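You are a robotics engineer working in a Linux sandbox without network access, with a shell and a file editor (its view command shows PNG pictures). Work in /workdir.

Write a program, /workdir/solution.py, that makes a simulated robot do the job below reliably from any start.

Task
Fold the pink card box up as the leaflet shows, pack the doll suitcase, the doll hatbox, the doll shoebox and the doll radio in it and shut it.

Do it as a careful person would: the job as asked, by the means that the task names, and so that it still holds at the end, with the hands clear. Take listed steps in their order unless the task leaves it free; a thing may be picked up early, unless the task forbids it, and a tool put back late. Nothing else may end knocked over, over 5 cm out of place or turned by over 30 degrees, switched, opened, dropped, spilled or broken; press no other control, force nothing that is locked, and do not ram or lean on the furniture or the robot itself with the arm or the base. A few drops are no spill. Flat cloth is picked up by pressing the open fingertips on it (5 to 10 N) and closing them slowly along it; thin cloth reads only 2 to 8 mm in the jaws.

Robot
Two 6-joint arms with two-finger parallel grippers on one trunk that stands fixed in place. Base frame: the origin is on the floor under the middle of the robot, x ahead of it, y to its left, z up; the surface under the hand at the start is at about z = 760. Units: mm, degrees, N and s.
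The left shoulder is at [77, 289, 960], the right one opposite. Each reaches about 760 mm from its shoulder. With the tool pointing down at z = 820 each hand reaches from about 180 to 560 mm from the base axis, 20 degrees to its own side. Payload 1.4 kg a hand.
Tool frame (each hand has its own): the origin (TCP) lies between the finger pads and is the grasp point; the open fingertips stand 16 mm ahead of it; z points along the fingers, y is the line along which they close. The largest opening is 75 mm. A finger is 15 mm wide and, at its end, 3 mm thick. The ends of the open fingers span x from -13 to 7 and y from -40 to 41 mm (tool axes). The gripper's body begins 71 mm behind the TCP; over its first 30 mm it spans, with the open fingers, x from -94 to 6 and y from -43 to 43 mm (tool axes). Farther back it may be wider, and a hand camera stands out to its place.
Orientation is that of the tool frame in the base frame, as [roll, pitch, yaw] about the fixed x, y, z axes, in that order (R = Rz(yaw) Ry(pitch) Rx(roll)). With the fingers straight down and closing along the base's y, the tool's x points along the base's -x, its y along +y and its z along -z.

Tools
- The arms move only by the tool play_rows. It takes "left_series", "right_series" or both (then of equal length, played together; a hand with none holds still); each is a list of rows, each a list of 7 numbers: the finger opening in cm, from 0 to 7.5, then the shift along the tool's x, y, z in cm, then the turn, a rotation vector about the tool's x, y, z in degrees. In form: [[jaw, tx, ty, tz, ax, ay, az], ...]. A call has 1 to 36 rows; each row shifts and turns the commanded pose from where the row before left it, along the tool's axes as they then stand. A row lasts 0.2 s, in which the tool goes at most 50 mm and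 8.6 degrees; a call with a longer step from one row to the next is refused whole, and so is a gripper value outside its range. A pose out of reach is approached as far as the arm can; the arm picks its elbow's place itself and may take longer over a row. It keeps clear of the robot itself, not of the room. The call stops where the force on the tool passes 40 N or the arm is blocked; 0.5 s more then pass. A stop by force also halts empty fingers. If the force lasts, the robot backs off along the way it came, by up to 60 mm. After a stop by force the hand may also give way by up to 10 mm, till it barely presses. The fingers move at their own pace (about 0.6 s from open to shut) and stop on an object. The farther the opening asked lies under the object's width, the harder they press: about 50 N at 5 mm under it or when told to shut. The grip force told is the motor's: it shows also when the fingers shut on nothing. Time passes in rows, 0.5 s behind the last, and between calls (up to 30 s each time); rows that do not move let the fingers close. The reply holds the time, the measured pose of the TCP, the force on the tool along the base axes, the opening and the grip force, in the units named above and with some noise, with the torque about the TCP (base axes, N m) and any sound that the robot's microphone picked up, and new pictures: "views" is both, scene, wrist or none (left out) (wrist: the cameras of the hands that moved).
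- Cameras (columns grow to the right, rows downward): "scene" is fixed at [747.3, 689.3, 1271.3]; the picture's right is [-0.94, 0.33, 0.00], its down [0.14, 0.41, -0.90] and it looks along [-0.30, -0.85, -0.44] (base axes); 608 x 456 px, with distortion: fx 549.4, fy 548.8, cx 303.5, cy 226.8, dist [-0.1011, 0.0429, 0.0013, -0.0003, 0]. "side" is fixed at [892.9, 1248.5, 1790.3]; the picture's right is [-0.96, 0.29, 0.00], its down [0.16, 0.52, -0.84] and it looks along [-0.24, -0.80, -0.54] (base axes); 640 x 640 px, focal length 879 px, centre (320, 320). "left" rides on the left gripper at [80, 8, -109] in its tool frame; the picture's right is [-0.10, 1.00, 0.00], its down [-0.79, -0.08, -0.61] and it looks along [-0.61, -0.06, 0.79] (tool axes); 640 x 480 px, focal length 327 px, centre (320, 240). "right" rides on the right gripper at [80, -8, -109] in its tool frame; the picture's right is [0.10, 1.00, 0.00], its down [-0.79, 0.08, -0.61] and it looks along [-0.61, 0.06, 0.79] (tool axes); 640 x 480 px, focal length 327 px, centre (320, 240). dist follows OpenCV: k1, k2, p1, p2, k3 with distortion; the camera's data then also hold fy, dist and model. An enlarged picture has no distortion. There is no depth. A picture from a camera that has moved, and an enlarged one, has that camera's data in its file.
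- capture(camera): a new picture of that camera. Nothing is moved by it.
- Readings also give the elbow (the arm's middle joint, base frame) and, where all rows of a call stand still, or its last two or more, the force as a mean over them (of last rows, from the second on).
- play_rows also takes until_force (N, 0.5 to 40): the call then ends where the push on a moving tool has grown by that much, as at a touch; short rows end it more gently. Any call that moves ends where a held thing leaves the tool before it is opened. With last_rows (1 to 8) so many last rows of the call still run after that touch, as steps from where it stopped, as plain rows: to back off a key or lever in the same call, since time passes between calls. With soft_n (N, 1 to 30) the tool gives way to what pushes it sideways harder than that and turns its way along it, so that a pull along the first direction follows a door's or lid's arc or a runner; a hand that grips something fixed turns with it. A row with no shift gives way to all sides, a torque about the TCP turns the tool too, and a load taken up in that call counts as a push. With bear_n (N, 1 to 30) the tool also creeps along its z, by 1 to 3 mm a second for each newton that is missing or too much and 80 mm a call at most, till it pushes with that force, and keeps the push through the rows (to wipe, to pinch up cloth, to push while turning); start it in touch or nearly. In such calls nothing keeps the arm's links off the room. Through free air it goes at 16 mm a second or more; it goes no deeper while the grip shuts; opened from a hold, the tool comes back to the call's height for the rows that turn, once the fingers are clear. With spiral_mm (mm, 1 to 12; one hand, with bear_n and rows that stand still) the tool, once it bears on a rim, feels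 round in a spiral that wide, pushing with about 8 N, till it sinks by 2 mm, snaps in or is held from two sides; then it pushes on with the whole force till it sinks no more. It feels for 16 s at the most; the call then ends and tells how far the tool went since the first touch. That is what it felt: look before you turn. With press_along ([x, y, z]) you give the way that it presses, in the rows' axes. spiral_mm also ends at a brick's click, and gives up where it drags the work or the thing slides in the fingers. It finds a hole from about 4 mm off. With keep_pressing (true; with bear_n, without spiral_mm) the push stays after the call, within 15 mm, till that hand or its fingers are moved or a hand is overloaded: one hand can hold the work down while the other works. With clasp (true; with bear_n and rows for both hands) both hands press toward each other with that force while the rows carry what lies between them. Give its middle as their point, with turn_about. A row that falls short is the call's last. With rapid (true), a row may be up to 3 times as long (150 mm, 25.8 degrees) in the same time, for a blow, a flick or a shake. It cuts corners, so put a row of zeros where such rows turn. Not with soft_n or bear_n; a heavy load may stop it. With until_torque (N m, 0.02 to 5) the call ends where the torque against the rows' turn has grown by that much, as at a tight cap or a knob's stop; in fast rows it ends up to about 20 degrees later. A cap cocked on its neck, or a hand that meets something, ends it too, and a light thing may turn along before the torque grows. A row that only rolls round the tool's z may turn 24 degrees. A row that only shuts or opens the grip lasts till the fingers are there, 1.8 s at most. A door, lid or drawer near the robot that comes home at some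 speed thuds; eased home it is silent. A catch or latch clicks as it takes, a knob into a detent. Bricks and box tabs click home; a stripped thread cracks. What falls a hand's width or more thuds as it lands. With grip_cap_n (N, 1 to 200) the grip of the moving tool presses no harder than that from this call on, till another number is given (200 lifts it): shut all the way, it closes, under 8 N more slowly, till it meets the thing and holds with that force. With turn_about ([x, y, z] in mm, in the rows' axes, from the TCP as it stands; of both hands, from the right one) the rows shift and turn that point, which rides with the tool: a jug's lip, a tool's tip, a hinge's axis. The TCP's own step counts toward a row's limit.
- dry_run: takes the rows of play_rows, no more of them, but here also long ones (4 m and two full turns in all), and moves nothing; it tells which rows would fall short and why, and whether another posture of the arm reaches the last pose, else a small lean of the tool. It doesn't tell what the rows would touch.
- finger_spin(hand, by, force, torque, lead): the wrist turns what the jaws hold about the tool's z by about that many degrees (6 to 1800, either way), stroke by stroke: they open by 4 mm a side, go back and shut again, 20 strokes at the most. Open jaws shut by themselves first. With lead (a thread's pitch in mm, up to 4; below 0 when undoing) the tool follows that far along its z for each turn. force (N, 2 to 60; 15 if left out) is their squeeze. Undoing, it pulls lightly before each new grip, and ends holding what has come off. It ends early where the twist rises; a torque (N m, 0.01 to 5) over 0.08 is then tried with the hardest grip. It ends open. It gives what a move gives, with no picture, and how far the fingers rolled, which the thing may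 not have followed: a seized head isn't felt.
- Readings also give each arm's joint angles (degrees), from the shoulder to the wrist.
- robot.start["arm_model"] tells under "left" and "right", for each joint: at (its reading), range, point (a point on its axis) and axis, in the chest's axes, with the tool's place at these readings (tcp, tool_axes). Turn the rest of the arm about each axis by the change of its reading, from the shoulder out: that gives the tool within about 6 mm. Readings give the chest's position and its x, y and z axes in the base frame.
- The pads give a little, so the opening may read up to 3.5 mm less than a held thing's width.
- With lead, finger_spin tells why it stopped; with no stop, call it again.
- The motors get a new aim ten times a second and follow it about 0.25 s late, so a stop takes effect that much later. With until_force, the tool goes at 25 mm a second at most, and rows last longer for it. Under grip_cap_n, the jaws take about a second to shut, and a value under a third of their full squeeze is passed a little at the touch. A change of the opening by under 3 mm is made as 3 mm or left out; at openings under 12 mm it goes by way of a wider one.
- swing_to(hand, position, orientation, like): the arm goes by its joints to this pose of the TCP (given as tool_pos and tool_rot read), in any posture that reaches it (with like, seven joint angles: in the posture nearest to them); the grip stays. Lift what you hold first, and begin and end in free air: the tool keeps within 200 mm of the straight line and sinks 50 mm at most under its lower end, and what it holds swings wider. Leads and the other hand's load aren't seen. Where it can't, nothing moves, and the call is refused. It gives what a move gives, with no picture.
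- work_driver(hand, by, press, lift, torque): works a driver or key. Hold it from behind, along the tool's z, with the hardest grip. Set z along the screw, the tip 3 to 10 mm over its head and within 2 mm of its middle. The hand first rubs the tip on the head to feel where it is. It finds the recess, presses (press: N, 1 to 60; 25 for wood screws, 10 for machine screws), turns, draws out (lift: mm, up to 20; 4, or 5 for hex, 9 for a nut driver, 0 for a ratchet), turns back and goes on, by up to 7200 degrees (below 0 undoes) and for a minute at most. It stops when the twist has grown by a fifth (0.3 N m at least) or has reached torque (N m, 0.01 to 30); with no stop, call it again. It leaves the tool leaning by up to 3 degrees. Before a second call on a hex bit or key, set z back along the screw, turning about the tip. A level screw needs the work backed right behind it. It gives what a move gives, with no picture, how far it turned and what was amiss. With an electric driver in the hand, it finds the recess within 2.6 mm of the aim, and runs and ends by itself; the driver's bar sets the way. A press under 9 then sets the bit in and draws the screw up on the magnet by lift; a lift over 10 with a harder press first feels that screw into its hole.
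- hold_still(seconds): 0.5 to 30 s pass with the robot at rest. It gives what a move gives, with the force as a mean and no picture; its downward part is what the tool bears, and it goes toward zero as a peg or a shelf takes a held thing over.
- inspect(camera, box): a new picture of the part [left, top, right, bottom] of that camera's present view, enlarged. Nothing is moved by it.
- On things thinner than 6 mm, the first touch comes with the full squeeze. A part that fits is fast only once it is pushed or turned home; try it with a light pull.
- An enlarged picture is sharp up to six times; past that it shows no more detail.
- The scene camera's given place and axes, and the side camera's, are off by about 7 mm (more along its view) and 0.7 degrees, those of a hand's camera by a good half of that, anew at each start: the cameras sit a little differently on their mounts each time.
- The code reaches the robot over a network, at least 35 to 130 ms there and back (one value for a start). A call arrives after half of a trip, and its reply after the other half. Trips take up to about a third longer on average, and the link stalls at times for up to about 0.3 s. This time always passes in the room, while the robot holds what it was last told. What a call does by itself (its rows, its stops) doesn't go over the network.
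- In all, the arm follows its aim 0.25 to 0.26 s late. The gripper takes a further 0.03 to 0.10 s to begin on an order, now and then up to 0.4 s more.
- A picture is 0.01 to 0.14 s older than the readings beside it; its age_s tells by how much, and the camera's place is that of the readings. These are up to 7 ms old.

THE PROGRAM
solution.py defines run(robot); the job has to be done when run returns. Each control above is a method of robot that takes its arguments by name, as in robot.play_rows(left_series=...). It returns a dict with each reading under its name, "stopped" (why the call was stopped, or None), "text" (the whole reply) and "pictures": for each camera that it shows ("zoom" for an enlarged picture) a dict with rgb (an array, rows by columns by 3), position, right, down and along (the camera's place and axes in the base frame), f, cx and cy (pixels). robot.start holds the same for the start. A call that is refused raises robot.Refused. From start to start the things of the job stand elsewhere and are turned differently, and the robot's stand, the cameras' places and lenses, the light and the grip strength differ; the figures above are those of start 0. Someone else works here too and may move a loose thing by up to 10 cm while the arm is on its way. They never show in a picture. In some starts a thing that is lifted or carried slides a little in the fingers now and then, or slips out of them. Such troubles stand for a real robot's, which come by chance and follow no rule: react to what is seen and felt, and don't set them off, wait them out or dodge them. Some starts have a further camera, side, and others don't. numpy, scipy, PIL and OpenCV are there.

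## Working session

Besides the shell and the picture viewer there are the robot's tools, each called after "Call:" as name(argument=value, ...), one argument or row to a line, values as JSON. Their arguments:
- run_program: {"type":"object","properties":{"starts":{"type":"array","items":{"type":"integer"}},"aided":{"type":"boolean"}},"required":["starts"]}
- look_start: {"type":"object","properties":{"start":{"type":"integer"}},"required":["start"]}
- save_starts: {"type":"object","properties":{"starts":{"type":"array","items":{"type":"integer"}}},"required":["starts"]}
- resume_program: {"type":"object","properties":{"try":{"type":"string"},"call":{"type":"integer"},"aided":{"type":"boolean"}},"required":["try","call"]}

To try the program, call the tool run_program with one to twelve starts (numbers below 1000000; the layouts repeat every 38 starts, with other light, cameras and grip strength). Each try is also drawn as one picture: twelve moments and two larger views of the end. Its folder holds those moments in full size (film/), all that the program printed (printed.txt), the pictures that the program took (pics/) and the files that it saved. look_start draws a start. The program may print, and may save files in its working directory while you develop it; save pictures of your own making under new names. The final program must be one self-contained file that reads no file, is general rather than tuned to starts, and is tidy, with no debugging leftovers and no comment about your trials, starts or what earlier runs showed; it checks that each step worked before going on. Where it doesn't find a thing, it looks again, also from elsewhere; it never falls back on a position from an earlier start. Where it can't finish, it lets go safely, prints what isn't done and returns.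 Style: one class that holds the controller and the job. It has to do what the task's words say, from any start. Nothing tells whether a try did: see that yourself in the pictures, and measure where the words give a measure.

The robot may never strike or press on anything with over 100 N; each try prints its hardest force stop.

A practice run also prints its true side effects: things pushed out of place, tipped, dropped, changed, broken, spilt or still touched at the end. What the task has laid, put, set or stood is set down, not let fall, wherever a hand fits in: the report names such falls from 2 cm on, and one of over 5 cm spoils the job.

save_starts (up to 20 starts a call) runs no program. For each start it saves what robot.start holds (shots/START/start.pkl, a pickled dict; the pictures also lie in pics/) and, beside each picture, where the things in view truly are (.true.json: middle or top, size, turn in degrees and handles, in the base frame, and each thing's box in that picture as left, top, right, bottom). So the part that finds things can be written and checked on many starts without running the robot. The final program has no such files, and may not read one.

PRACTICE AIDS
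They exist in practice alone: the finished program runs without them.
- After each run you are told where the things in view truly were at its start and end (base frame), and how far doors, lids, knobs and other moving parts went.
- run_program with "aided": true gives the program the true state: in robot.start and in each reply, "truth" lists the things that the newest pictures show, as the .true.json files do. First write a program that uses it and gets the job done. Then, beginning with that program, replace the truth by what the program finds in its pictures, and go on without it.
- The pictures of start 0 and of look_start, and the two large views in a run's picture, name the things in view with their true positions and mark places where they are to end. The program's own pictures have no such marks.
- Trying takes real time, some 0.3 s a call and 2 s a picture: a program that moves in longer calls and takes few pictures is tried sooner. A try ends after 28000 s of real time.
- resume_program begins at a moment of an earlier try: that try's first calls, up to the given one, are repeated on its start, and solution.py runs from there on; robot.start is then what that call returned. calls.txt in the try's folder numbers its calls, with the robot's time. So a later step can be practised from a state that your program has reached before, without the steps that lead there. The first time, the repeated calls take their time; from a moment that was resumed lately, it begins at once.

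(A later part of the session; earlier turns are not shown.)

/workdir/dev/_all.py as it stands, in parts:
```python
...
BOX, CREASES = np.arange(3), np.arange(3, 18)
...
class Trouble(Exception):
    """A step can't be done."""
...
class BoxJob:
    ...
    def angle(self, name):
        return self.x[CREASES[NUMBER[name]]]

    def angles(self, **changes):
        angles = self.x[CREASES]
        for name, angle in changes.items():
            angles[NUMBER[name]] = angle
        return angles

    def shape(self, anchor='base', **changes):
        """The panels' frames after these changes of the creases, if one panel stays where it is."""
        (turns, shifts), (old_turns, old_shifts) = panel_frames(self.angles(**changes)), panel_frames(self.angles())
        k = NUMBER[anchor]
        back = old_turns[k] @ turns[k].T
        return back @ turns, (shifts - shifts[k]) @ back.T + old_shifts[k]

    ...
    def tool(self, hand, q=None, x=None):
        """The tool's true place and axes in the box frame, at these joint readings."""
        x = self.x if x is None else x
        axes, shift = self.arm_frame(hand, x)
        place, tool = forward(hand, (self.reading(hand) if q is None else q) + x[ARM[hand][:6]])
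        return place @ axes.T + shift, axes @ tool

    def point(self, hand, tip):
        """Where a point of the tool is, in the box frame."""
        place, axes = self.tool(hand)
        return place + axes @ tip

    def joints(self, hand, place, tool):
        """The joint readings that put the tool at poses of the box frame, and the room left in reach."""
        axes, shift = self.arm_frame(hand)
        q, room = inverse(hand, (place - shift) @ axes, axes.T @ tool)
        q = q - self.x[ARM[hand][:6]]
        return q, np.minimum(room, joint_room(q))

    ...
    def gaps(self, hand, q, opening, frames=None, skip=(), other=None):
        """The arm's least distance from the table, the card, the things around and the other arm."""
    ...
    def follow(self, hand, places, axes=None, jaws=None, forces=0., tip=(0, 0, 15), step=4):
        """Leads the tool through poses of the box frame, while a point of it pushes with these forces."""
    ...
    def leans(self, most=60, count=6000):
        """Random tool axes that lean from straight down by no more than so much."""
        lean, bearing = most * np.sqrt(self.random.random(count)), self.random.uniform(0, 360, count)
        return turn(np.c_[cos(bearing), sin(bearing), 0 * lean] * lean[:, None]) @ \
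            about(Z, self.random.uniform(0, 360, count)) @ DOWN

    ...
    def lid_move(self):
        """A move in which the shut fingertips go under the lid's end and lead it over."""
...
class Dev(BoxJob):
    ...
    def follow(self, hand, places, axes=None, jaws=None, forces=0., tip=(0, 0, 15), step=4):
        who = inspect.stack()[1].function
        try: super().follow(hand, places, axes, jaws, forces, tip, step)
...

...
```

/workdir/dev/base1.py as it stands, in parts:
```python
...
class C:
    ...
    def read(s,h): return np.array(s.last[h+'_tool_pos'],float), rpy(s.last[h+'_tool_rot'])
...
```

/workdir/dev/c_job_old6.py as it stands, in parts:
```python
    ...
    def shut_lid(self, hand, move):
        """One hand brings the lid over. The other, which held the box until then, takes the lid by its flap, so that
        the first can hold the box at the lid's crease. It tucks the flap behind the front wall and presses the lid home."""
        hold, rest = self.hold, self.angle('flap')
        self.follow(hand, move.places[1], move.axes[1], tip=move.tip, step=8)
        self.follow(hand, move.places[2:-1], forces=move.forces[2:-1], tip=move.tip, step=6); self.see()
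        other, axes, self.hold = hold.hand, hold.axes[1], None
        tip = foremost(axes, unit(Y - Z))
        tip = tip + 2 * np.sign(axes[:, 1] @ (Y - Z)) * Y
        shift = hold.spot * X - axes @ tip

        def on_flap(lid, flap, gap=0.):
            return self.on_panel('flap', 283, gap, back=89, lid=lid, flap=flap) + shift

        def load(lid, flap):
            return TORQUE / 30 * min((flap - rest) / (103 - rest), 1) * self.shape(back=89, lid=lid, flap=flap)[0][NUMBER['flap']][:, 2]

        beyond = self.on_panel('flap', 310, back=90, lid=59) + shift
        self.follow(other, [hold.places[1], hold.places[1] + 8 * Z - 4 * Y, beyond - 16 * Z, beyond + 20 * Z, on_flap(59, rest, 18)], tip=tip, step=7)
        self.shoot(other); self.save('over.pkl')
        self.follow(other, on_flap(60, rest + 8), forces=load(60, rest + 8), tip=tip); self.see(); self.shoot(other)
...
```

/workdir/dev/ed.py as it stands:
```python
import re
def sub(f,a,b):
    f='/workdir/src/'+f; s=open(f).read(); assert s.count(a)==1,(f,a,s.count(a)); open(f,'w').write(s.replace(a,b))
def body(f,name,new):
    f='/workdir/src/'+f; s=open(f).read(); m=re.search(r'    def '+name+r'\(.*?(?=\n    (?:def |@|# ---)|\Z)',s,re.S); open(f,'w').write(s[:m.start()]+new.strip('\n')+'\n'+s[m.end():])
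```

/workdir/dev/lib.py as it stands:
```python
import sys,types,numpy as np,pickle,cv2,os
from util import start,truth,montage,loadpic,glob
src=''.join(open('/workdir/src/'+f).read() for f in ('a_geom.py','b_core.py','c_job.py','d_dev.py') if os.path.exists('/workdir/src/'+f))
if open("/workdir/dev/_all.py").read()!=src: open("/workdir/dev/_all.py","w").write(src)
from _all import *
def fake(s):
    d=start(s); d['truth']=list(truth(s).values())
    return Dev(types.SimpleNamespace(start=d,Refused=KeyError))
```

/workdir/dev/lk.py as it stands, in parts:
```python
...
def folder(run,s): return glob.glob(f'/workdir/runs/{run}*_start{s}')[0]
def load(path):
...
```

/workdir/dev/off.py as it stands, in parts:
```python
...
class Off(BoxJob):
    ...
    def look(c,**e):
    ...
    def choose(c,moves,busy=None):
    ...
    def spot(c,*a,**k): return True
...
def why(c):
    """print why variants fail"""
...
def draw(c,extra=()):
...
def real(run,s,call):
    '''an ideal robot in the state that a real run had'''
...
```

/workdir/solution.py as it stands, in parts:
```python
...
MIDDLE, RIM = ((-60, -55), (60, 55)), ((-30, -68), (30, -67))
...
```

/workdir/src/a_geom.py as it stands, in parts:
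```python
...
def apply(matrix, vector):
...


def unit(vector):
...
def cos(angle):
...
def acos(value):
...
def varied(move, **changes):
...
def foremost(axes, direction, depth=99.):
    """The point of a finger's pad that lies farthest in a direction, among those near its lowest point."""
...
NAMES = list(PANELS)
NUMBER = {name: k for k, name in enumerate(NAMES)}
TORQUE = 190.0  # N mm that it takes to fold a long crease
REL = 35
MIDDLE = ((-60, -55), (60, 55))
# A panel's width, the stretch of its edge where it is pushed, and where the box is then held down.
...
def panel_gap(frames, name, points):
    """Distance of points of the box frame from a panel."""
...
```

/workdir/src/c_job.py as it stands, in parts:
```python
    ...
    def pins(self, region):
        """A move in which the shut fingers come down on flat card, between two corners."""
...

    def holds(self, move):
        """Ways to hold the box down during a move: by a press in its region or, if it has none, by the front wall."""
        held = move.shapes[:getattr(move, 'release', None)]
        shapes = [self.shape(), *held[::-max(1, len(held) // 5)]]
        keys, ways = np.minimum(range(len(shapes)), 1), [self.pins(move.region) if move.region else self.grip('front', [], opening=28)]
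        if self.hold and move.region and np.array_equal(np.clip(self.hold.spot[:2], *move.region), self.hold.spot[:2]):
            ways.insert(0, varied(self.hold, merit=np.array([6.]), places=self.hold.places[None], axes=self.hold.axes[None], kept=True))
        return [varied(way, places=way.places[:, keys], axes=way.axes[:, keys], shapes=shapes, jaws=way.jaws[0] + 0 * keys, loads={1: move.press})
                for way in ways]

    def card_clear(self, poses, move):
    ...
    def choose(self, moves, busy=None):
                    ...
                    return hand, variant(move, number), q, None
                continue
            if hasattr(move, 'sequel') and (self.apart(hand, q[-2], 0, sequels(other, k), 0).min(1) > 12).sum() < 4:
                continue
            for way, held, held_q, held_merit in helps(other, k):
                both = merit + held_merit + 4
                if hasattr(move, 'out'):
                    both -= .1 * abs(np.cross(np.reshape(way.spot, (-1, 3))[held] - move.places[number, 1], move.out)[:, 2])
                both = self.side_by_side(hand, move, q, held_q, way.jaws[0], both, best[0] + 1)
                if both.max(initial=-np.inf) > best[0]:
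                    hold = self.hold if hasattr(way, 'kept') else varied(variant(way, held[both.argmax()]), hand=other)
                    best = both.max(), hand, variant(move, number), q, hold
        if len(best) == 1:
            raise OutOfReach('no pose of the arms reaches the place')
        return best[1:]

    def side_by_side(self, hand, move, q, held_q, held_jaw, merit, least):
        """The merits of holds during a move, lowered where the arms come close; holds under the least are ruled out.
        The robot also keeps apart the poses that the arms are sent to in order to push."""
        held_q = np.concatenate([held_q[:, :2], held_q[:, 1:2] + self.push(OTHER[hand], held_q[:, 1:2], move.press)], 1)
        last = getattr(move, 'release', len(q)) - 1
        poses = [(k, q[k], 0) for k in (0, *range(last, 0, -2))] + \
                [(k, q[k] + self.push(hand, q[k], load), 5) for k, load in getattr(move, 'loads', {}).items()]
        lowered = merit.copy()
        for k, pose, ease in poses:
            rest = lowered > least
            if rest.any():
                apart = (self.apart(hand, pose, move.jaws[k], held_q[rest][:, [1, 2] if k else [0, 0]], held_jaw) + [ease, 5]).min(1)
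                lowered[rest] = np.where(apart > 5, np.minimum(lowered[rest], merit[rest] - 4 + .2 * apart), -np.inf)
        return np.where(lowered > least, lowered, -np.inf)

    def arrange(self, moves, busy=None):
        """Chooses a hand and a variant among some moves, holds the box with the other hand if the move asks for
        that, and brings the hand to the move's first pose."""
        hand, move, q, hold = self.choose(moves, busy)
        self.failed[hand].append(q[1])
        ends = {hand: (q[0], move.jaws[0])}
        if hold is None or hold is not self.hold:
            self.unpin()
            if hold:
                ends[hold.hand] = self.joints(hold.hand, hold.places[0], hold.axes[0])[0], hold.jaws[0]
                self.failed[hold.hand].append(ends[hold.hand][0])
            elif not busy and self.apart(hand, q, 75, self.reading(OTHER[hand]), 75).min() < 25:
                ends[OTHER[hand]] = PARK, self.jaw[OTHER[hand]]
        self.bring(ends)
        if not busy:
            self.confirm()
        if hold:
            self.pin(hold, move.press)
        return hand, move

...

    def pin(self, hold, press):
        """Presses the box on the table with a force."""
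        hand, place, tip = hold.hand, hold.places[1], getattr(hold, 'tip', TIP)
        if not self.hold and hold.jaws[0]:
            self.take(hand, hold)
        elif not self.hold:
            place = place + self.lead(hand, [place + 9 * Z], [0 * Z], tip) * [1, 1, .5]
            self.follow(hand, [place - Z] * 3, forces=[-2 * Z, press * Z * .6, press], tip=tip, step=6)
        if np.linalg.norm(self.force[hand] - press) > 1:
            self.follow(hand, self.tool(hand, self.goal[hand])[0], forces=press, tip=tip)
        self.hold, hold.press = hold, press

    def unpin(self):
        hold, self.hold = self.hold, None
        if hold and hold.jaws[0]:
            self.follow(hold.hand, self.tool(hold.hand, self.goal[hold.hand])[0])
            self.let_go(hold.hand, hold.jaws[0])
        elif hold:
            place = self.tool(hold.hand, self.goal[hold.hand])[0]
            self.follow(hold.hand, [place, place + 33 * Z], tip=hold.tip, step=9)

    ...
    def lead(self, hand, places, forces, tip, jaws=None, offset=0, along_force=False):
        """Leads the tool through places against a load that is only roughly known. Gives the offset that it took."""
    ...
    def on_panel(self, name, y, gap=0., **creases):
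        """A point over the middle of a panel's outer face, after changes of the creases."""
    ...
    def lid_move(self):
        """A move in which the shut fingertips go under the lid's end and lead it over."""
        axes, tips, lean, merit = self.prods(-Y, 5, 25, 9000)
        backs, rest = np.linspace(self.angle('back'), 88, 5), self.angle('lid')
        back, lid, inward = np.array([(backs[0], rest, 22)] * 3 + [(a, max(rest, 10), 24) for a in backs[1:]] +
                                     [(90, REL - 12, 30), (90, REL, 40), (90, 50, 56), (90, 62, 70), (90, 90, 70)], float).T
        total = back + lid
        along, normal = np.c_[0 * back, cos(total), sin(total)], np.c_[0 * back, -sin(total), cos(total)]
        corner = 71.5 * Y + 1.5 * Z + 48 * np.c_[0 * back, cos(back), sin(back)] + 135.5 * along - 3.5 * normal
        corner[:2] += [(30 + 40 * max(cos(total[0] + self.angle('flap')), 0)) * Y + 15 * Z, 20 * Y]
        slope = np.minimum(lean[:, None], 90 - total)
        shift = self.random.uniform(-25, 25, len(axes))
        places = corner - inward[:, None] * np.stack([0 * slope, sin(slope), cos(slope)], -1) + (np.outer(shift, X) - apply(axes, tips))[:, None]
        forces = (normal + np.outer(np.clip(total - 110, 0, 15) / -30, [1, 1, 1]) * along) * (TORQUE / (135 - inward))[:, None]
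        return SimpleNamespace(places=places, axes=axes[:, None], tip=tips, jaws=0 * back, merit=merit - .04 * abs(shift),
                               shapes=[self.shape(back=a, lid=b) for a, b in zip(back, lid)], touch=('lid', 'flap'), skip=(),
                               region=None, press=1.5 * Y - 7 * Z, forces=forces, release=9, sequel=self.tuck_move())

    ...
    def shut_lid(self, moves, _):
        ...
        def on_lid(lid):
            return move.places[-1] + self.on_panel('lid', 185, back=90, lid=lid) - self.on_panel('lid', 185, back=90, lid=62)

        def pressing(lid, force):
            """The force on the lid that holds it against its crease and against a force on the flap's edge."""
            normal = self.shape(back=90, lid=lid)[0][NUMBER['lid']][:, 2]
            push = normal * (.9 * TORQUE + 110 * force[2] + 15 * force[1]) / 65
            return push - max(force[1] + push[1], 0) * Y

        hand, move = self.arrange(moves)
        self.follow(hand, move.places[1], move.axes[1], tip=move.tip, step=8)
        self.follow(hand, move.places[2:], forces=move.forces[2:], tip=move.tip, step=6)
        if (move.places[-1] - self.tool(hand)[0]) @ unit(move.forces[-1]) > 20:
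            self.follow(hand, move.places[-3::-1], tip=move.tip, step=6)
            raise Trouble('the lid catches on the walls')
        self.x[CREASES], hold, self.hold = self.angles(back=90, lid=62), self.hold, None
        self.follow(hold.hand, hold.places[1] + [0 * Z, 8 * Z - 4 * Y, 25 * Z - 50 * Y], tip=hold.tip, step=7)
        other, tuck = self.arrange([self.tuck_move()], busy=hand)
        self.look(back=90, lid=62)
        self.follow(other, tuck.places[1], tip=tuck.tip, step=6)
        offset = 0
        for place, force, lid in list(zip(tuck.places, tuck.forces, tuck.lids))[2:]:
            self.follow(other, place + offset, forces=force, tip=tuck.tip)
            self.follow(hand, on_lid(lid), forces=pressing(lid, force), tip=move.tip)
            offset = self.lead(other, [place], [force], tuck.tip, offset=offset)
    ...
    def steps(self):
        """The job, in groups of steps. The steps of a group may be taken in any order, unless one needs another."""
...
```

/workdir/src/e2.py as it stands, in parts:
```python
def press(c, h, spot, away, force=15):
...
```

```bash
cd /workdir/dev; python - <<'E'
import re
s=open('c_job_old12.py').read()
for n in ('pins','lid_move'):
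    m=re.search(r'    def '+n+r'\(.*?(?=\n    def |\n    # ---)',s,re.S); print(m[0])
E
cat off.py; cat offall.sh; cat lg.py; sed -n 143,184p ../src/a_geom.py
```

```text
    def pins(self, region):
        """A move in which the shut fingers come down between two corners, on flat card or on the front wall's top."""
        axes, merit = self.prods(Y, -8, 25, 9000)[::3] if region == RIM else (self.leans(50, 2500), 0)
        spots = np.c_[self.random.uniform(*region, (len(axes), 2)), np.full(len(axes), 51. if region == RIM else 3.)]
        tips = foremost(axes, -Z) + np.outer(-2 * np.sign(axes[:, 2, 1]), Y)
        under = [name for name in NAMES if panel_gap(self.shape(), name, spots).min() < 5 and (region == RIM or abs(self.angle(name)) < 20)]
        merit = merit - .1 * acos(-axes[:, 2, 2]) * (region != RIM) - .02 * np.linalg.norm(spots[:, :2] - np.mean(region, 0), axis=1)
        return SimpleNamespace(places=(spots - apply(axes, tips))[:, None] + [30 * Z, 0 * Z], axes=axes[:, None].repeat(2, 1),
                               merit=merit, jaws=[0, 0], touch=('table', *under), skip=(), spot=spots, tip=tips)

    def lid_move(self):
        """A move in which the shut fingertips go under the lid's end and lead it over, nearly shut."""
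        axes, tips, lean, merit = self.prods(-Y, 5, 25, 9000)
        backs = np.linspace(self.angle('back'), 88, 5)
        back, lid, inward = np.array([(backs[0], self.angle('lid'), 22)] * 3 + [(a, max(self.angle('lid'), 10), 24) for a in backs[1:]] +
                                     [(90, 27, 32), (90, 40, 45), (90, 52, 58), (90, 62, 70)], float).T
        total = back + lid
        along, normal = np.c_[0 * back, cos(total), sin(total)], np.c_[0 * back, -sin(total), cos(total)]
        corner = 71.5 * Y + 1.5 * Z + 48 * np.c_[0 * back, cos(back), sin(back)] + 135.5 * along - 3.5 * normal
        corner[:2] += [(30 + 40 * max(cos(total[0] + self.angle('flap')), 0)) * Y + 15 * Z, 20 * Y]
        slope = np.minimum(lean[:, None], 90 - total)
        shift = self.random.uniform(-25, 25, len(axes))
        places = corner - inward[:, None] * np.stack([0 * slope, sin(slope), cos(slope)], -1) + (np.outer(shift, X) - apply(axes, tips))[:, None]
        return SimpleNamespace(places=places, axes=axes[:, None], tip=tips, jaws=0 * back, merit=merit - .04 * abs(shift),
                               shapes=[self.shape(back=a, lid=b) for a, b in zip(back, lid)], touch=('lid', 'flap'), skip=(),
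                               region=RIM, press=3 * Y - 13 * Z, forces=normal * (TORQUE / (135 - inward))[:, None])

"""offline dry run: ideal robot, no physics"""
from lib import *
import _all,sys,time,inspect,traceback
class Ideal:
    Refused=KeyError
    def __init__(s,st):
        s.start=st; s.q={h:np.array(st[h+'_joint angles'])[[0,1,3,4,5,6]] for h in SIDE}; s.w={h:75. for h in SIDE}; s.n=0; s.t=0; s.held={h:0 for h in SIDE}
    def dry_run(s,**k): return {"text":"every row is in reach"}
    def play_rows(s,left_series=None,right_series=None,**k):
        r={'stopped':None,'text':''}; s.n+=1; s.t+=.6+.2*len(left_series or right_series)
        for h,rows in (('left',left_series),('right',right_series)):
            for row in rows or []:
                if row[0]*10>s.held[h]: s.held[h]=0
                s.w[h]=max(row[0]*10,s.held[h])
            s.q[h]=s.c.pending.get(h,s.c.goal[h])
            r[h+'_joint angles']=np.insert(s.q[h],2,0); r[h+'_grip_width']=s.w[h]; r[h+'_contact_force']=[0,0,0]
        return r
class Off(BoxJob):
    verbose=True
    def __init__(c,s):
        d=start(s); r=Ideal(d); super().__init__(r); r.c=c; c.s=s; c.log=[]
        t=truth(s)['pink card box']; c.x[BOX]=[*t['centre'][:2],t['yaw']]
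        h,c.table,c.items=pickle.load(open(f'/workdir/dev/maps/{s}.pkl','rb')); c.field=distance_field(h); c.h=h
        c.t0=time.time()
    def say(c,*a):
        c.log.append(' '.join(map(str,a)))
        if c.verbose: print(*a,flush=True)
    def trace(c,*a):
        if a[0]=='STEP': c.step=a[1]
    def look_around(c):
        for h in SIDE: c.goal[h]=PARK; c.aim[h]=forward(h,PARK); c.robot.q[h]=PARK
        c.reply=c.robot.play_rows(left_series=[[7.5,0,0,0,0,0,0]])
    def look(c,**e):
        c.x[CREASES]=c.angles(**e); c.robot.t+=1
        if e: c.say(f'  {c.step}', 'ok', c.last, f't={c.robot.t:.0f} real {time.time()-c.t0:.0f}')
        if 'inner' in e: c.clicks=2; c.x[CREASES]=c.angles(front=90,top=81,inner=99)
    def choose(c,moves,busy=None):
        r=super().choose(moves,busy); c.last=r[0]; return r
    def spot(c,*a,**k): return True
    pending={}
    def play(c,hand,goals,*a):
        c.pending={hand:np.reshape(goals,(-1,6))[-1]}; super().play(hand,goals,*a); c.pending={}
    def clamp(c,hand,jaw,force=200):
        f=inspect.stack()[1].frame.f_locals
        if jaw==0 and hasattr(f.get('move'),'width'): c.robot.held[hand]=f['move'].width
        return super().clamp(hand,jaw,force)
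    def carry(c,moves,t):
        super().carry(moves,t); c.say('  carried',moves[0].item,c.last, f't={c.robot.t:.0f} real {time.time()-c.t0:.0f}')
    def slide(c,poses):
        c.say('  slide from',c.x[BOX],'to',poses[-1],'in',len(poses),f'real {time.time()-c.t0:.0f}'); super().slide(poses)
    def advance(c,groups):
        try: super().advance(groups)
        except Trouble as e: c.say('  TROUBLE',[s.name for s in groups[0]],e); c.nt=getattr(c,'nt',0)+1
        if getattr(c,'nt',0)>2: raise GivenUp('too many troubles')
def setang(c,**k): c.x[CREASES]=c.angles(**k)
def why(c):
    """print why variants fail"""
    def options(hand, move, count):
        r=BoxJob.options(c,hand,move,count)
        q,room=c.joints(hand,move.places,move.axes); ok=np.nonzero(room.min(1)>5)[0][:60]
        print('  opt',hand,len(r[0]),'reach',(room.min(1)>5).sum(),'/',len(room), 'best',r[2][:1])
        if len(r[0])<12 and len(ok):
            for k,(jaw,shape) in enumerate(zip(move.jaws,move.shapes)):
                g=c.gaps(hand,q[ok,k],jaw,shape,skip=('arm',*move.skip))
                bad={n:(round(float(v.max()),1),round(float((v>(-3 if n in move.touch else 1.5)).mean()),2)) for n,v in g.items() if (v>(-3 if n in move.touch else 1.5)).mean()<.5}
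                if bad: print('     key',k,bad)
        elif len(ok)==0: print('     room per key',room.max(0).round(0))
        return r
    c.options=options
def draw(c,extra=()):
    im=cv2.applyColorMap(np.uint8(np.clip(c.h/330,0,1)*255),cv2.COLORMAP_TURBO)[...,::-1].copy(); im[c.table>0]=90; im[:36,73:247]//=2
    im=cv2.resize(im,None,fx=3,fy=3,interpolation=cv2.INTER_NEAREST)
    px=lambda p:np.int32(((p[...,:2]-CORNER[:2])/CELL*3+1)[...,::-1])
    for pose,col in [(c.x[BOX],(255,150,170)),*[(e,(0,255,0)) for e in extra]]:
        fr=c.shape()
        for k,n in enumerate(NAMES):
            o=PANELS[n][3]@fr[0][k][:,:2].T+fr[1][k]; cv2.polylines(im,[px(in_room(np.array([pose]),o)[0])],True,col,1)
    for n,p in c.items.items(): cv2.polylines(im,[px(item_points(n,p))],True,(255,255,0),1)
    for h in SIDE: cv2.circle(im,px(arm_foot(h)).tolist(),5,(255,0,0),-1)
    im=im[570:0:-1,780:90:-1].copy(); cv2.putText(im,str(c.s),(2,22),0,.8,(255,255,255)); return im
def real(run,s,call):
    '''an ideal robot in the state that a real run had'''
    f=glob.glob(f'/workdir/runs/{run}*_start{s}')[0]; c=Off(s%38)
    c.__dict__.update(pickle.load(open(f'{f}/at{call:03d}.pkl','rb'))); c.__dict__.update(pickle.load(open(f'{f}/room.pkl','rb'))); c.field=np.float32(c.field)
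    c.h=(c.field==0).sum(2)*5.; c.h[:40]=0; c.robot.q=dict(c.goal); c.robot.w=dict(c.jaw); c.look_around=lambda:None
    c.reply=c.robot.play_rows(left_series=[[c.jaw['left']/10,0,0,0,0,0,0]]); return c
def whyway(c):
    def bring(ends,margin=10):
        try: return BoxJob.bring(c,ends,margin)
        except Trouble:
            for h,(q,j) in ends.items():
                for tag,qq,jj in (('start',c.reading(h),c.jaw[h]),('end',q,j)):
                    g=c.gaps(h,qq,max(j,c.jaw[h])); print('   way',h,tag,qq.round(),{k:round(float(v)) for k,v in g.items() if v<15})
            raise
    c.bring=bring
if __name__=='__main__':
    for s in map(int,sys.argv[1:]):
        c=Off(s); print('== layout',s,c.x[BOX],flush=True)
        try: c.work()
        except Exception: print(traceback.format_exc()[-1200:])
        pickle.dump((c.x,c.items,c.log),open(f'/tmp/off{s}.pkl','wb'))
#!/bin/bash
export OMP_NUM_THREADS=1 OPENBLAS_NUM_THREADS=1
python -c "import lib"
for s in ${@:-$(seq 0 37)}; do echo $s; done | xargs -P2 -I{} sh -c 'python off.py {} > /tmp/off{}.txt 2>&1'
"""lg.py RUN START [from-call [to-call]] : show a log; lg.py RUN : summary"""
import sys,glob,re
run=sys.argv[1]
if len(sys.argv)>2:
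    lo=int(sys.argv[3]) if len(sys.argv)>3 else 0; hi=int(sys.argv[4]) if len(sys.argv)>4 else 9999; call=0
    for l in open(glob.glob(f'/workdir/runs/{run}*_start{sys.argv[2]}/log.txt')[0]):
        m=re.match(r' *(?:ADVANCE call |!! )?(\d+) ',l)
        if m: call=int(m[1])
        if lo<=call<=hi:
            l=re.sub(r'(-?\d+\.\d*)',lambda m:str(round(float(m[1]))),l.rstrip()); l=re.sub(r' +',' ',l).replace('[ ','[').replace(' ]',']').replace('array','')
            if not l.startswith('ADVANCE'): print(re.sub(r' t=\d+/\d+','',l)[:170])
else:
    for f in sorted(sum((glob.glob(f'/workdir/runs/{r}*_start*/log.txt') for r in run.split(',')),[])):
        o=[]; ang={}; cur=None
        def close():
            if cur: o.append(f"{cur[0]}@{cur[1]}" + (f"={ang.get(cur[0],0)}" if cur[0] in ang else ''))
        for l in open(f):
            for n,v in re.findall(r'(\w+)=(-?\d+)',l): ang[n]=v
            if l.startswith('ADVANCE'): close(); cur=None; call=l.split()[2]
            elif 'STEP' in l: cur=(l.split()[1],call)
            elif 'slide from' in l: cur=('>'+l.split()[-1],call)
            elif l.startswith('TROUBLE'): close(); cur=None; o.append('!('+l[8:48].strip()+')')
            elif 'passed its limit' in l: o.append('!STOP')
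        close(); print(f.split('/')[-2],' '.join(o),'t',ang.get('t'))


def finger_points(side, opening):
    """Corners of slices through one finger, in the tool frame."""
    slices = ((15.5, -5, 2.2), (8, -13, 3.6), (0, -22, 5), (-13, -39, 7), (-26, -58, 12), (-45, -95, 20), (-65, -95, 23))
    return np.array([[[x, side * (opening / 2 + y), z] for x, y in ((6.5, 0), (6.5, thick), (back, thick), (back, 0))]
                     for z, back, thick in slices])


def finger_tip(side, opening):
    return TIP + np.multiply.outer(side * opening / 2, Y)


@lru_cache(64)
def hand_balls(opening):
    """Balls [x, y, z, radius] that outline the hand, in the tool frame."""
    balls = []
    for side in (1, -1):
        slices = finger_points(side, opening)
        for upper, lower in zip(slices[:-1], slices[1:]):
            for u in (0, .5):
                a, b, c, d = upper + u * (lower - upper)
                count = int((a[0] - d[0]) / 9) + 2
                balls += [[*p, 0] for p in np.r_[np.linspace(a, d, count), np.linspace(b, c, count)]]
    balls += [[x, y, -80, 15] for x in np.linspace(-82, -8, 5) for y in np.linspace(-30, 30, 4)]
    balls += [[-44, 0, z, 33] for z in (-110, -135, -166)]
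    balls += [[x, 0, -124, 14] for x in (0, 20, 40, 60)] + [[90, 0, -117, 27]]
    return np.array(balls)


def link_balls(points, directions, side):
    """Balls that outline the wrist with its motor, the forearm and the upper arm."""
    shares = [(3, 0, 42), (3, .5, 38), (3, 1, 38)] + [(k, u, 44) for k in (1, 2) for u in (.4, .6, .8)] + \
             [(2, 0, 52), (2, .2, 50)]
    centres = [points[..., k, :] * (1 - u) + points[..., k + 1, :] * u for k, u, _ in shares]
    centres += [points[..., 4, :] + side * out * directions[..., 4, :] for out in (45, 82)]
    return np.stack(centres, -2), np.array([radius for _, _, radius in shares] + [38, 38.])


def foremost(axes, direction, depth=99.):
    """The point of a finger's pad that lies farthest in a direction, among those near its lowest point."""
    x, z = [6.5, 6.5, -5, -13, -22, -39], [-20, 15.5, 15.5, 8, 0, -13]
```

```bash
cd /workdir/dev; cat > ch3.py <<'E'
from ed import *
sub('a_geom.py','REL = 35\n','')
sub('a_geom.py','MIDDLE = ((-60, -55), (60, 55))','MIDDLE, RIM = ((-60, -55), (60, 55)), ((-40, -67), (40, -66.5))')
body('c_job.py','pins','''    def pins(self, region):
        """A move in which the shut fingers come down between two corners, on flat card or on the front wall's top."""
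        axes = self.leans(50, 9000 if region == RIM else 2500)
        spots = np.c_[self.random.uniform(*region, (len(axes), 2)), np.full(len(axes), 51. if region == RIM else 3.)]
        tips = foremost(axes, -Z) + np.outer(-2 * np.sign(axes[:, 2, 1]), Y)
        under = [name for name in NAMES if panel_gap(self.shape(), name, spots).min() < 8 and (region == RIM or abs(self.angle(name)) < 20)]
        merit = -.1 * acos(-axes[:, 2, 2]) - .02 * np.linalg.norm(spots[:, :2] - np.mean(region, 0), axis=1)
        return SimpleNamespace(places=(spots - apply(axes, tips))[:, None] + [30 * Z, 0 * Z], axes=axes[:, None].repeat(2, 1),
                               merit=merit, jaws=[0, 0], touch=('table', *under), skip=(), spot=spots, tip=tips)
''')
body('c_job.py','holds','''    def holds(self, move):
        """Ways to hold the box down in a move's region, while it goes through its shapes."""
        held = move.shapes[:getattr(move, 'release', None)]
        shapes = [self.shape(), *held[::-max(1, len(held) // 5)]]
        keys, ways = np.minimum(range(len(shapes)), 1), [self.pins(move.region)]
        if self.hold and np.array_equal(np.clip(self.hold.spot[:2], *move.region), self.hold.spot[:2]):
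            ways.insert(0, varied(self.hold, merit=np.array([6.]), places=self.hold.places[None], axes=self.hold.axes[None], kept=True))
        return [varied(way, places=way.places[:, keys], axes=way.axes[:, keys], shapes=shapes, jaws=0 * keys, loads={1: move.press})
                for way in ways]
''')
sub('c_job.py','self.side_by_side(hand, move, q, held_q, way.jaws[0], both, best[0] + 1)','self.side_by_side(hand, move, q, held_q, both, best[0] + 1)')
sub('c_job.py','def side_by_side(self, hand, move, q, held_q, held_jaw, merit, least)','def side_by_side(self, hand, move, q, held_q, merit, least)')
sub('c_job.py','else [0, 0]], held_jaw) +','else [0, 0]], 0) +')
sub('c_job.py','hold.axes[0])[0], hold.jaws[0]','hold.axes[0])[0], 0')
body('c_job.py','pin','''    def pin(self, hold, press):
        """Presses the box on the table with a force."""
        hand, place, tip = hold.hand, hold.places[1], hold.tip
        if not self.hold:
            place = place + self.lead(hand, [place + 9 * Z], [0 * Z], tip) * [1, 1, .5]
            self.follow(hand, [place - Z] * 3, forces=[-2 * Z, press * Z * .6, press], tip=tip, step=6)
        if np.linalg.norm(self.force[hand] - press) > 1:
            self.follow(hand, self.tool(hand, self.goal[hand])[0], forces=press, tip=tip)
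        self.hold, hold.press = hold, press
        if self.point(hand, tip)[2] < hold.spot[2] - 14 + .7 * press[2]:
            raise Trouble('the fingers slipped off the wall')
''')
body('c_job.py','unpin','''    def unpin(self):
        hold, self.hold = self.hold, None
        if hold:
            place = self.tool(hold.hand, self.goal[hold.hand])[0]
            self.follow(hold.hand, [place, place + 33 * Z], tip=hold.tip, step=9)
''')
sub('c_job.py','[(90, REL - 12, 30), (90, REL, 40), (90, 50, 56), (90, 62, 70), (90, 90, 70)]','[(90, 27, 32), (90, 40, 45), (90, 52, 58), (90, 62, 70), (90, 90, 70)]')
sub('c_job.py','region=None, press=1.5 * Y - 7 * Z, forces=forces, release=9,','region=RIM, press=3 * Y - 16 * Z, forces=forces, release=11,')
sub('c_job.py','''            return move.places[-1] + self.on_panel('lid', 185, back=90, lid=lid)''','''            return move.places[-2] + self.on_panel('lid', 185, back=90, lid=lid)''')
sub('c_job.py','''        self.follow(hand, move.places[2:], forces=move.forces[2:], tip=move.tip, step=6)
        if (move.places[-1] - self.tool(hand)[0]) @ unit(move.forces[-1]) > 20:
            self.follow(hand, move.places[-3::-1], tip=move.tip, step=6)
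            raise Trouble('the lid catches on the walls')
        self.x[CREASES], hold, self.hold = self.angles(back=90, lid=62), self.hold, None
''','''        self.follow(hand, move.places[2:-1], forces=move.forces[2:-1], tip=move.tip, step=6)
        self.look(back=90, lid=60)
        if self.angle('lid') < 48 or (move.places[-2] - self.tool(hand)[0]) @ unit(move.forces[-2]) > 20:
            self.follow(hand, move.places[-4::-1], tip=move.tip, step=6)
            self.look(back=35, lid=10)
            raise Trouble("the lid doesn't go between the walls")
        hold, self.hold = self.hold, None
''')
E
python ch3.py; cat lib.py | head -20; cat > t1.py <<'E'
from off import *
for run,s,call in (('072',25,855),):
    c=real(run,s,call); why(c); st=c.steps()[-1][0]
    t=time.time(); print(c.x[BOX],c.x[CREASES].round()); 
    h,m,q,hold=c.choose(st.moves(c)); print(h,q[1],acos(-m.axes[1][2,2]),hold.places[1],acos(-hold.axes[1][2,2]),time.time()-t)
E
python t1.py; cd ..; python dev/lg.py 070,072
```

```text
import sys,types,numpy as np,pickle,cv2,os
from util import start,truth,montage,loadpic,glob
src=''.join(open('/workdir/src/'+f).read() for f in ('a_geom.py','b_core.py','c_job.py','d_dev.py') if os.path.exists('/workdir/src/'+f))
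if open("/workdir/dev/_all.py").read()!=src: open("/workdir/dev/_all.py","w").write(src)
from _all import *
def fake(s):
    d=start(s); d['truth']=list(truth(s).values())
    return Dev(types.SimpleNamespace(start=d,Refused=KeyError))
[362.5  -0.4 579.1] [ 0. 90. 81. 98. 31.  1. 52. 92. 90. 93. 96. 92. 90. 93. 97.]
  opt left 0 reach 0 / 820 best []
     room per key [-235. -218. -199. -165. -133.  -96.  -60.  -23.  -13.   -5.   -1.   11.]
  opt right 0 reach 183 / 820 best []
     key 0 {'room': (-9.8, 0.0)}
     key 1 {'room': (-2.1, 0.0)}
     key 2 {'room': (12.0, 0.2)}
070_start34 back@594=29 suitcase@624 !(the fingers missed the suitcase) suitcase@657 hatbox@688 shoebox@717 radio@746 lid@775=63 wingL@859=8 wingL@889=8 !(the box has no place where the arms reac) wingL@905=8 !(the box has no place where the arms reac) wingL@914=8 !(the box has no place where the arms reac) wingL@923=8 !(the box has no place where the arms reac) wingL@932=8 !(the box has no place where the arms reac) wingL@941=8 !(the box has no place where the arms reac) wingL@950=8 !(the box has no place where the arms reac) wingL@959=8 !(the box has no place where the arms reac) t 1336
072_start0 sideL@66=12 sideR@122=0 sideL@148=13 sideR@184=0 sideL@212=17 sideR@246=0 sideL@270=48 sideR@306=2 t 504
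072_start25 sideL@64=88 sideR@114=84 rearL@170=-2 rearR@196=94 earL@222=94 earR@244=93 rearL@268=94 front@294=7 inner@324=98 >17@369 wingL@415=97 wingR@467=10 !(the left arm would fall short: row 6 (ro) wingR@500=6 !(the left arm would fall short: row 6 (ro) flap@531=52 wingR@591=96 >18@637 >2@681 back@701=31 suitcase@725 hatbox@760 shoebox@789 radio@822 lid@855=5 shoebox@939 !(the shoebox has moved) suitcase@955 t 1201
072_start3 sideR@60=86 sideL@112=86 rearL@168=-3 rearR@194=5 earL@210=96 earR@238=93 rearL@266=79 rearR@292=95 front@308=7 inner@336=-0 earL@389=74 earL@409=95 >4@425 inner@449=98 >17@498 wingL@542=96 wingR@592=3 flap@626 wingR@652=96 >1@700 flap@722=0 flap@752=0 !(the left arm was stopped: stopped in row) flap@772=0 !(the left arm would fall short: row 6 (ro) flap@801=1 !(the left arm would fall short: row 6 (ro) >1@830 flap@850=0 !(the left arm was stopped: stopped in row) >3@878 !(the box has moved) >13@893 flap@915=61 back@977=28 suitcase@1005 hatbox@1040 shoebox@1073 radio@1110 !(the box has no place where the arms reac) radio@1119 !(the box has no place where the arms reac) radio@1123 !(the box has no place where the arms reac) radio@1127 !(the box has no place where the arms reac) radio@1131 !(the box has no place where the arms reac) t 1342
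072_start33 sideL@62=86 sideR@112=84 rearL@168=93 rearR@192=92 earL@214=94 earR@240=94 front@262=8 inner@290=99 wingL@337=95 wingR@383 flap@409=10 !(the right arm was stopped: stopped in ro) flap@448=50 wingR@482 >6@506 wingR@528=0 wingR@550=0 t 707
072_start34 sideL@64=21 !(the left arm would fall short: row 1 (ro) sideL@100=87 sideR@134=84 rearL@190=96 rearR@216=94 earL@240=95 earR@266=94 front@290=7 inner@322=52 !(the left arm was stopped: stopped in row) inner@365=26 !(the left arm was stopped: stopped in row) inner@398=108 tabs@464 !(the left arm was stopped: stopped in row) tabs@474 !(the left arm was stopped: stopped in row) tabs@480 tabs@511 tabs@542 tabs@573 t 766
072_start9 sideL@64=84 >4@114 sideR@134=85 rearL@190=95 !STOP rearR@216=172 !(the right arm was stopped: stopped in ro) earL@245=94 earR@265=170 !(the left arm would fall short: row 3, 4,) front@298 !(the box has moved) front@324=7 inner@354=108 tabs@409 tabs@446 tabs@479 tabs@512 t 688Traceback (most recent call last):
  File "/workdir/dev/t1.py", line 5, in <module>
    h,m,q,hold=c.choose(st.moves(c)); print(h,q[1],acos(-m.axes[1][2,2]),hold.places[1],acos(-hold.axes[1][2,2]),time.time()-t)
               ~~~~~~~~^^^^^^^^^^^^^
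  File "/workdir/dev/off.py", line 38, in choose
    r=super().choose(moves,busy); c.last=r[0]; return r
  File "/workdir/dev/_all.py", line 1335, in choose
    raise OutOfReach('no pose of the arms reaches the place')
_all.OutOfReach: no pose of the arms reaches the place
```

```bash
cd /workdir/dev; cat > t1.py <<'E'
from off import *
c=real('072',25,855); m=c.lid_move(); m.axes=np.broadcast_to(m.axes,m.places.shape+(3,))
q,room=c.joints('right',m.places,m.axes)
print((room>5).sum(0), (room[:,:-1].min(1)>5).sum(), (room.min(1)>5).sum())
ok=room[:,:-1].min(1)>5
for k in range(12):
    g=c.gaps('right',q[ok,k],0,m.shapes[k],skip=('arm',)); print(k,{n:(round(float(v.max()),1),int((v>1.5).sum())) for n,v in g.items() if (v>1.5).mean()<.9})
cv2.imwrite('/workdir/m1.png',draw(c)[...,::-1])
E
python t1.py; python lg.py 072 25 855 880
```

```text
[188 223 248 259 276 300 337 375 404 422 430 457] 183 183
0 {'room': (-7.9, 0)}
1 {'room': (7.0, 3)}
2 {'flap': (3.6, 86), 'room': (22.5, 38)}
3 {'lid': (3.4, 156), 'flap': (3.8, 161)}
4 {'lid': (3.1, 75), 'flap': (7.4, 164)}
5 {'lid': (2.0, 34)}
6 {'lid': (2.0, 66)}
7 {'lid': (2.0, 92)}
8 {'lid': (2.0, 108)}
9 {'lid': (2.0, 88)}
10 {'lid': (2.0, 51)}
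11 {'lid': (1.2, 0)}
 STEP lid
 STEP lid
 chose right q [0 40 90 34 67 59] lean 28 at [1 255 86] hold (([-28, -78, 64]), 54) 0s
 look 50 box off [0 -2 1]
865 l pin tip [-17 -117 3] err [11 -49 -47] F [-1 0 0] w 0
867 r shut_lid tip [-3 246 70] err [3 -1 -3] F [-2 2 -2] w 0
871 r shut_lid tip [2 20 75] err [8 5 -9] F [0 2 2] w 0 back=91 lid=6 box [329 38 -143]
873 l shut_lid tip [-27 -118 76] err [1 -1 0] F [0 1 -1] w 0 back=88 flap=61 box [329 43 -143]
 chose left q [35 -6 146 8 91 88] lean 31 at [-6 -101 102] hold None 0s
 look 51 box off [0 -2 1] box [327 45 -143]
```

View /workdir/m1.png

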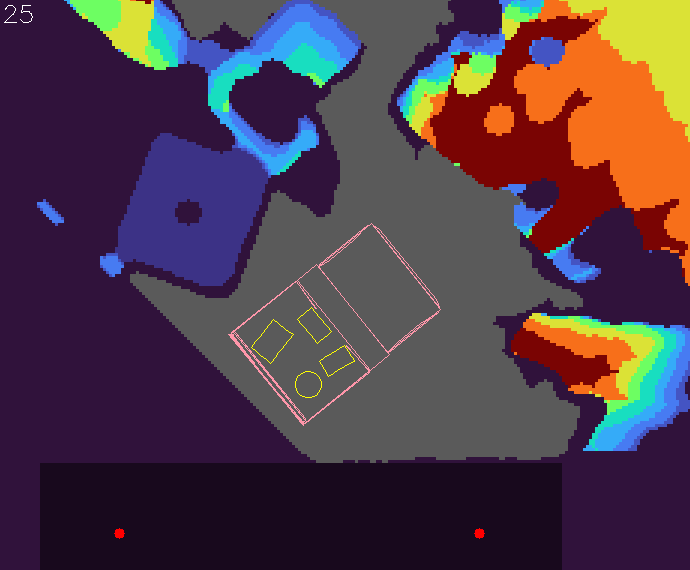

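```bash
cd /workdir/dev; python - <<'E'
from ed import *
sub('c_job.py','corner[:2] += [(30 + 40 * max(cos(total[0] + self.angle(\'flap\')), 0)) * Y + 15 * Z, 20 * Y]','corner[:2] += [(16 + 40 * max(cos(total[0] + self.angle(\'flap\')), 0)) * Y + 15 * Z, 14 * Y]')
E
timeout 560 ./offall.sh 33 25 3 9; for s in 33 25 3 9; do cut -c1-150 /tmp/off$s.txt | grep -v " ok " | tail -12; done
```

```text
== layout 33 [ 340. -101. -162.]
  slide from [ 340. -101. -162.] to [ 389.7 -298.5    8. ] in 18 real 33
  slide from [ 389.7 -298.5    8. ] to [379.9 -81.7 198. ] in 17 real 45
  slide from [379.9 -81.7 198. ] to [361.9 -81.7 198. ] in 1 real 54
  carried suitcase left t=734 real 55
  carried hatbox left t=761 real 56
  carried shoebox left t=790 real 56
  carried radio left t=815 real 56
  slide from [361.9 -81.7 198. ] to [371.7 -59.8 538. ] in 2 real 61
the box is folded, packed and shut
  slide from [ 397. -119. -125.] to [ 541.1 -139.4   75. ] in 16 real 33
  slide from [ 541.1 -139.4   75. ] to [ 548.2 -140.7  415. ] in 2 real 61
  slide from [ 548.2 -140.7  415. ] to [333.6 -34.1 575. ] in 16 real 75
  slide from [333.6 -34.1 575. ] to [387.6 -88.1 575. ] in 3 real 85
  carried suitcase left t=678 real 86
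  carried hatbox left t=705 real 86
  carried shoebox left t=731 real 86
  carried radio left t=757 real 87
  TROUBLE ['lid'] the box has no place where the arms reach it
  slide from [387.6 -88.1 575. ] to [363.8   8.9 925. ] in 5 real 101
  slide from [363.8   8.9 925. ] to [ 414.2   26.9 1235. ] in 5 real 106
the box is folded, packed and shut
== layout 3 [ 504. -202.  -94.]
  slide from [ 504. -202.  -94.] to [ 394.8 -128.3  226. ] in 7 real 20
  slide from [ 394.8 -128.3  226. ] to [ 412.3 -331.   346. ] in 12 real 38
  slide from [ 412.3 -331.   346. ] to [ 501.1 -321.4  376. ] in 3 real 58
  slide from [ 501.1 -321.4  376. ] to [ 411.3 -106.3  536. ] in 16 real 72
  carried suitcase right t=712 real 74
  carried hatbox right t=744 real 74
  carried shoebox left t=772 real 74
  slide from [ 411.3 -106.3  536. ] to [ 379.1 -127.3  626. ] in 9 real 80
  carried radio left t=826 real 81
  slide from [ 379.1 -127.3  626. ] to [ 418.1 -267.5  716. ] in 9 real 86
the box is folded, packed and shut
== layout 9 [ 283. -105. -130.]
  slide from [ 283. -105. -130.] to [381.2 -62.3 220. ] in 5 real 22
  slide from [381.2 -62.3 220. ] to [ 514.  -228.6  400. ] in 18 real 46
  slide from [ 514.  -228.6  400. ] to [364.3 -53.7 580. ] in 18 real 60
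  slide from [364.3 -53.7 580. ] to [324.9  28.6 930. ] in 4 real 72
  carried suitcase left t=806 real 74
  carried hatbox left t=836 real 75
  carried shoebox left t=862 real 75
  carried radio left t=887 real 75
the box is folded, packed and shut
```

```bash
cd /workdir/dev; cat lk.py; for r in 059 060 064 069 070 072; do for d in ../runs/${r}_start*; do echo -n "$d $(ls $d/look*.pkl 2>/dev/null| wc -l); "; done; done; echo; python - <<'E'
from lib import *
import collections
n=0; big=[]
for f in sorted(sum((glob.glob(f'/workdir/runs/{r}_start*/look*.pkl') for r in '059 060 064 069 070 072'.split()),[])):
    if '064_start9' in f: continue
    d=pickle.load(open(f,'rb')); n+=1
    err=d['true']-d['x'][CREASES]; db=(d['tb']-d['x'][BOX]+180)%360-180 if d['tb'] is not None else np.zeros(3)
    un=[NAMES[k] for k in np.nonzero(abs(err)>10)[0] if NAMES[k] not in d['names']]
    big.append((len(un)>0, abs(db[:2]).max()>10, any(abs(err[NUMBER[m]])>15 for m in d['names']), len(d['pics']), tuple(un)))
print(n,np.array([b[:3] for b in big]).sum(0),collections.Counter(b[3] for b in big),collections.Counter(x for b in big for x in b[4]))
E
```

```text
from lib import *
import sys
def folder(run,s): return glob.glob(f'/workdir/runs/{run}*_start{s}')[0]
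def load(path):
    d=pickle.load(open(path,'rb'))
    for p in d['pics']:
        p['rgb']=cv2.imdecode(p['rgb'],1); p['image']=np.float32(cv2.GaussianBlur(p['rgb'].astype(np.float32),(0,0),.6)/d['white'][p['name']])
    return d
_c=None
def job(d):
    global _c
    if _c is None: _c=BoxJob(types.SimpleNamespace(start=start(0)))
    c=_c; c.x=d['x'].copy(); c.P=d['P'].copy(); c.random=np.random.default_rng(0); c.items=dict(d.get('items',{})); return c
def overlay(c,p,x=None,z=1.3):
    x=c.x if x is None else x
    im=cv2.resize(p['rgb'],None,fx=z,fy=z,interpolation=cv2.INTER_CUBIC); axes,eye=c.camera(p,x); fr=panel_frames(x[CREASES])
    def px(P):
        s=(P-eye)@axes; return np.int32(((project(p,s)+.5)*z-.5)*8),s[...,2]>20
    for k,n in enumerate(NAMES):
        o=PANELS[n][3]; o=np.concatenate([np.linspace(a,b,int(np.linalg.norm(b-a)/4)+2) for a,b in zip(o,np.roll(o,-1,0))])
        P=np.c_[o,0*o[:,0]+1.5]@fr[0][k].T+fr[1][k]; u,ok=px(P); ok&=~card_between(fr,eye,P,np.full(len(P),k),.98)
        for a in u[ok]: cv2.circle(im,a.tolist(),6,(0,255,0),-1,cv2.LINE_AA,3)
    for h in SIDE:
        pl,t=c.tool(h,p['joints'][h],x)
        for side in (1,-1):
            F=finger_points(side,p['openings'][h])@t.T+pl; u,ok=px(F)
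            if ok.all():
                for j in (0,3): cv2.polylines(im,[np.ascontiguousarray(u[:,j])],False,(255,255,0),1,cv2.LINE_AA,3)
    return im
if __name__=='__main__':
    d=load(f'{folder(sys.argv[1],sys.argv[2])}/look{int(sys.argv[3]):03d}.pkl'); c=job(d)
    if len(sys.argv)>4: c.x[CREASES]=d['true']
    print(d['who'],d['names'],'true',d['true'].round(),'sd',np.sqrt(np.diag(c.P))[[0,1,2]].round(2))
    for h in SIDE: print(h,c.x[ARM[h]].round(1))
    montage([cv2.resize(overlay(c,p,z=720/p['rgb'].shape[1]),(720,540)) for p in d['pics']],2,'/workdir/m1.png')
../runs/059_start33 13; ../runs/060_start0 70; ../runs/060_start25 32; ../runs/060_start3 70; ../runs/060_start33 30; ../runs/060_start34 24; ../runs/060_start9 14; ../runs/064_start0 23; ../runs/064_start25 35; ../runs/064_start3 13; ../runs/064_start33 37; ../runs/064_start34 33; ../runs/064_start9 16; ../runs/069_start34 25; ../runs/070_start34 20; ../runs/072_start0 17; ../runs/072_start25 53; ../runs/072_start3 75; ../runs/072_start33 35; ../runs/072_start34 33; ../runs/072_start9 30; 
682 [56 51 55] Counter({4: 682}) Counter({'earR': 19, 'rearR': 19, 'earL': 16, 'rearL': 15, 'front': 6, 'top': 6, 'inner': 5, 'back': 5, 'sideL': 3, 'sideR': 2, 'wingL': 2, 'lid': 2, 'flap': 2})
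```

```bash
cd /workdir/dev; python - <<'E'
from lk import *
for i in range(1,54):
    d=pickle.load(open(f"{folder('072',25)}/look{i:03d}.pkl",'rb')); print(i,d['who'][0][:9],','.join(d['names']),end=' | ')
E
python lk.py 072 25 14 t
```

```text
1 confirm  | 2 fold_flat sideL | 3 fold_flat sideL | 4 confirm  | 5 fold_flat sideR | 6 fold_flat sideR | 7 confirm  | 8 fold_ear rearL | 9 confirm  | 10 fold_ear rearR | 11 confirm  | 12 fold_ear earL | 13 confirm  | 14 fold_ear earR | 15 confirm  | 16 fold_ear rearL | 17 confirm  | 18 break_fro front | 19 confirm  | 20 seat_tabs front,top,inner | 21 confirm  | 22 slide  | 23 confirm  | 24 slide  | 25 confirm  | 26 fold_flat wingL | 27 fold_flat wingL | 28 confirm  | 29 work  | 30 confirm  | 31 work  | 32 confirm  | 33 fold_flat flap | 34 fold_flat flap | 35 confirm  | 36 fold_flat wingR | 37 fold_flat wingR | 38 confirm  | 39 slide  | 40 confirm  | 41 slide  | 42 confirm  | 43 slide  | 44 confirm  | 45 break_bac back,lid | 46 confirm  | 47 confirm  | 48 confirm  | 49 confirm  | 50 confirm  | 51 shut_lid back,lid | 52 shut_lid back,lid,flap | 53 work  | ['fold_ear', 'advance'] ['earR'] true [ 0.  0.  0. -0.  0. -0.  0. 90. 93. 93.  0. 86. 93. -3.  0.] sd [2.1 2.1 0.1]
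left [ -0.3   0.7  -0.5   0.5   2.7  -0.7  -0.9   2.  -10.5  -0.2  -0.1  -0.   -1.2  -8.8  -1.4  -0.1  -0.5]
right [ 0.9  0.3 -0.2 -1.7  1.3  1.1  1.9 -4.7 -2.8  0.  -0.4  0.2 -1.1 -3.9  1.9  0.  -0.4]
```

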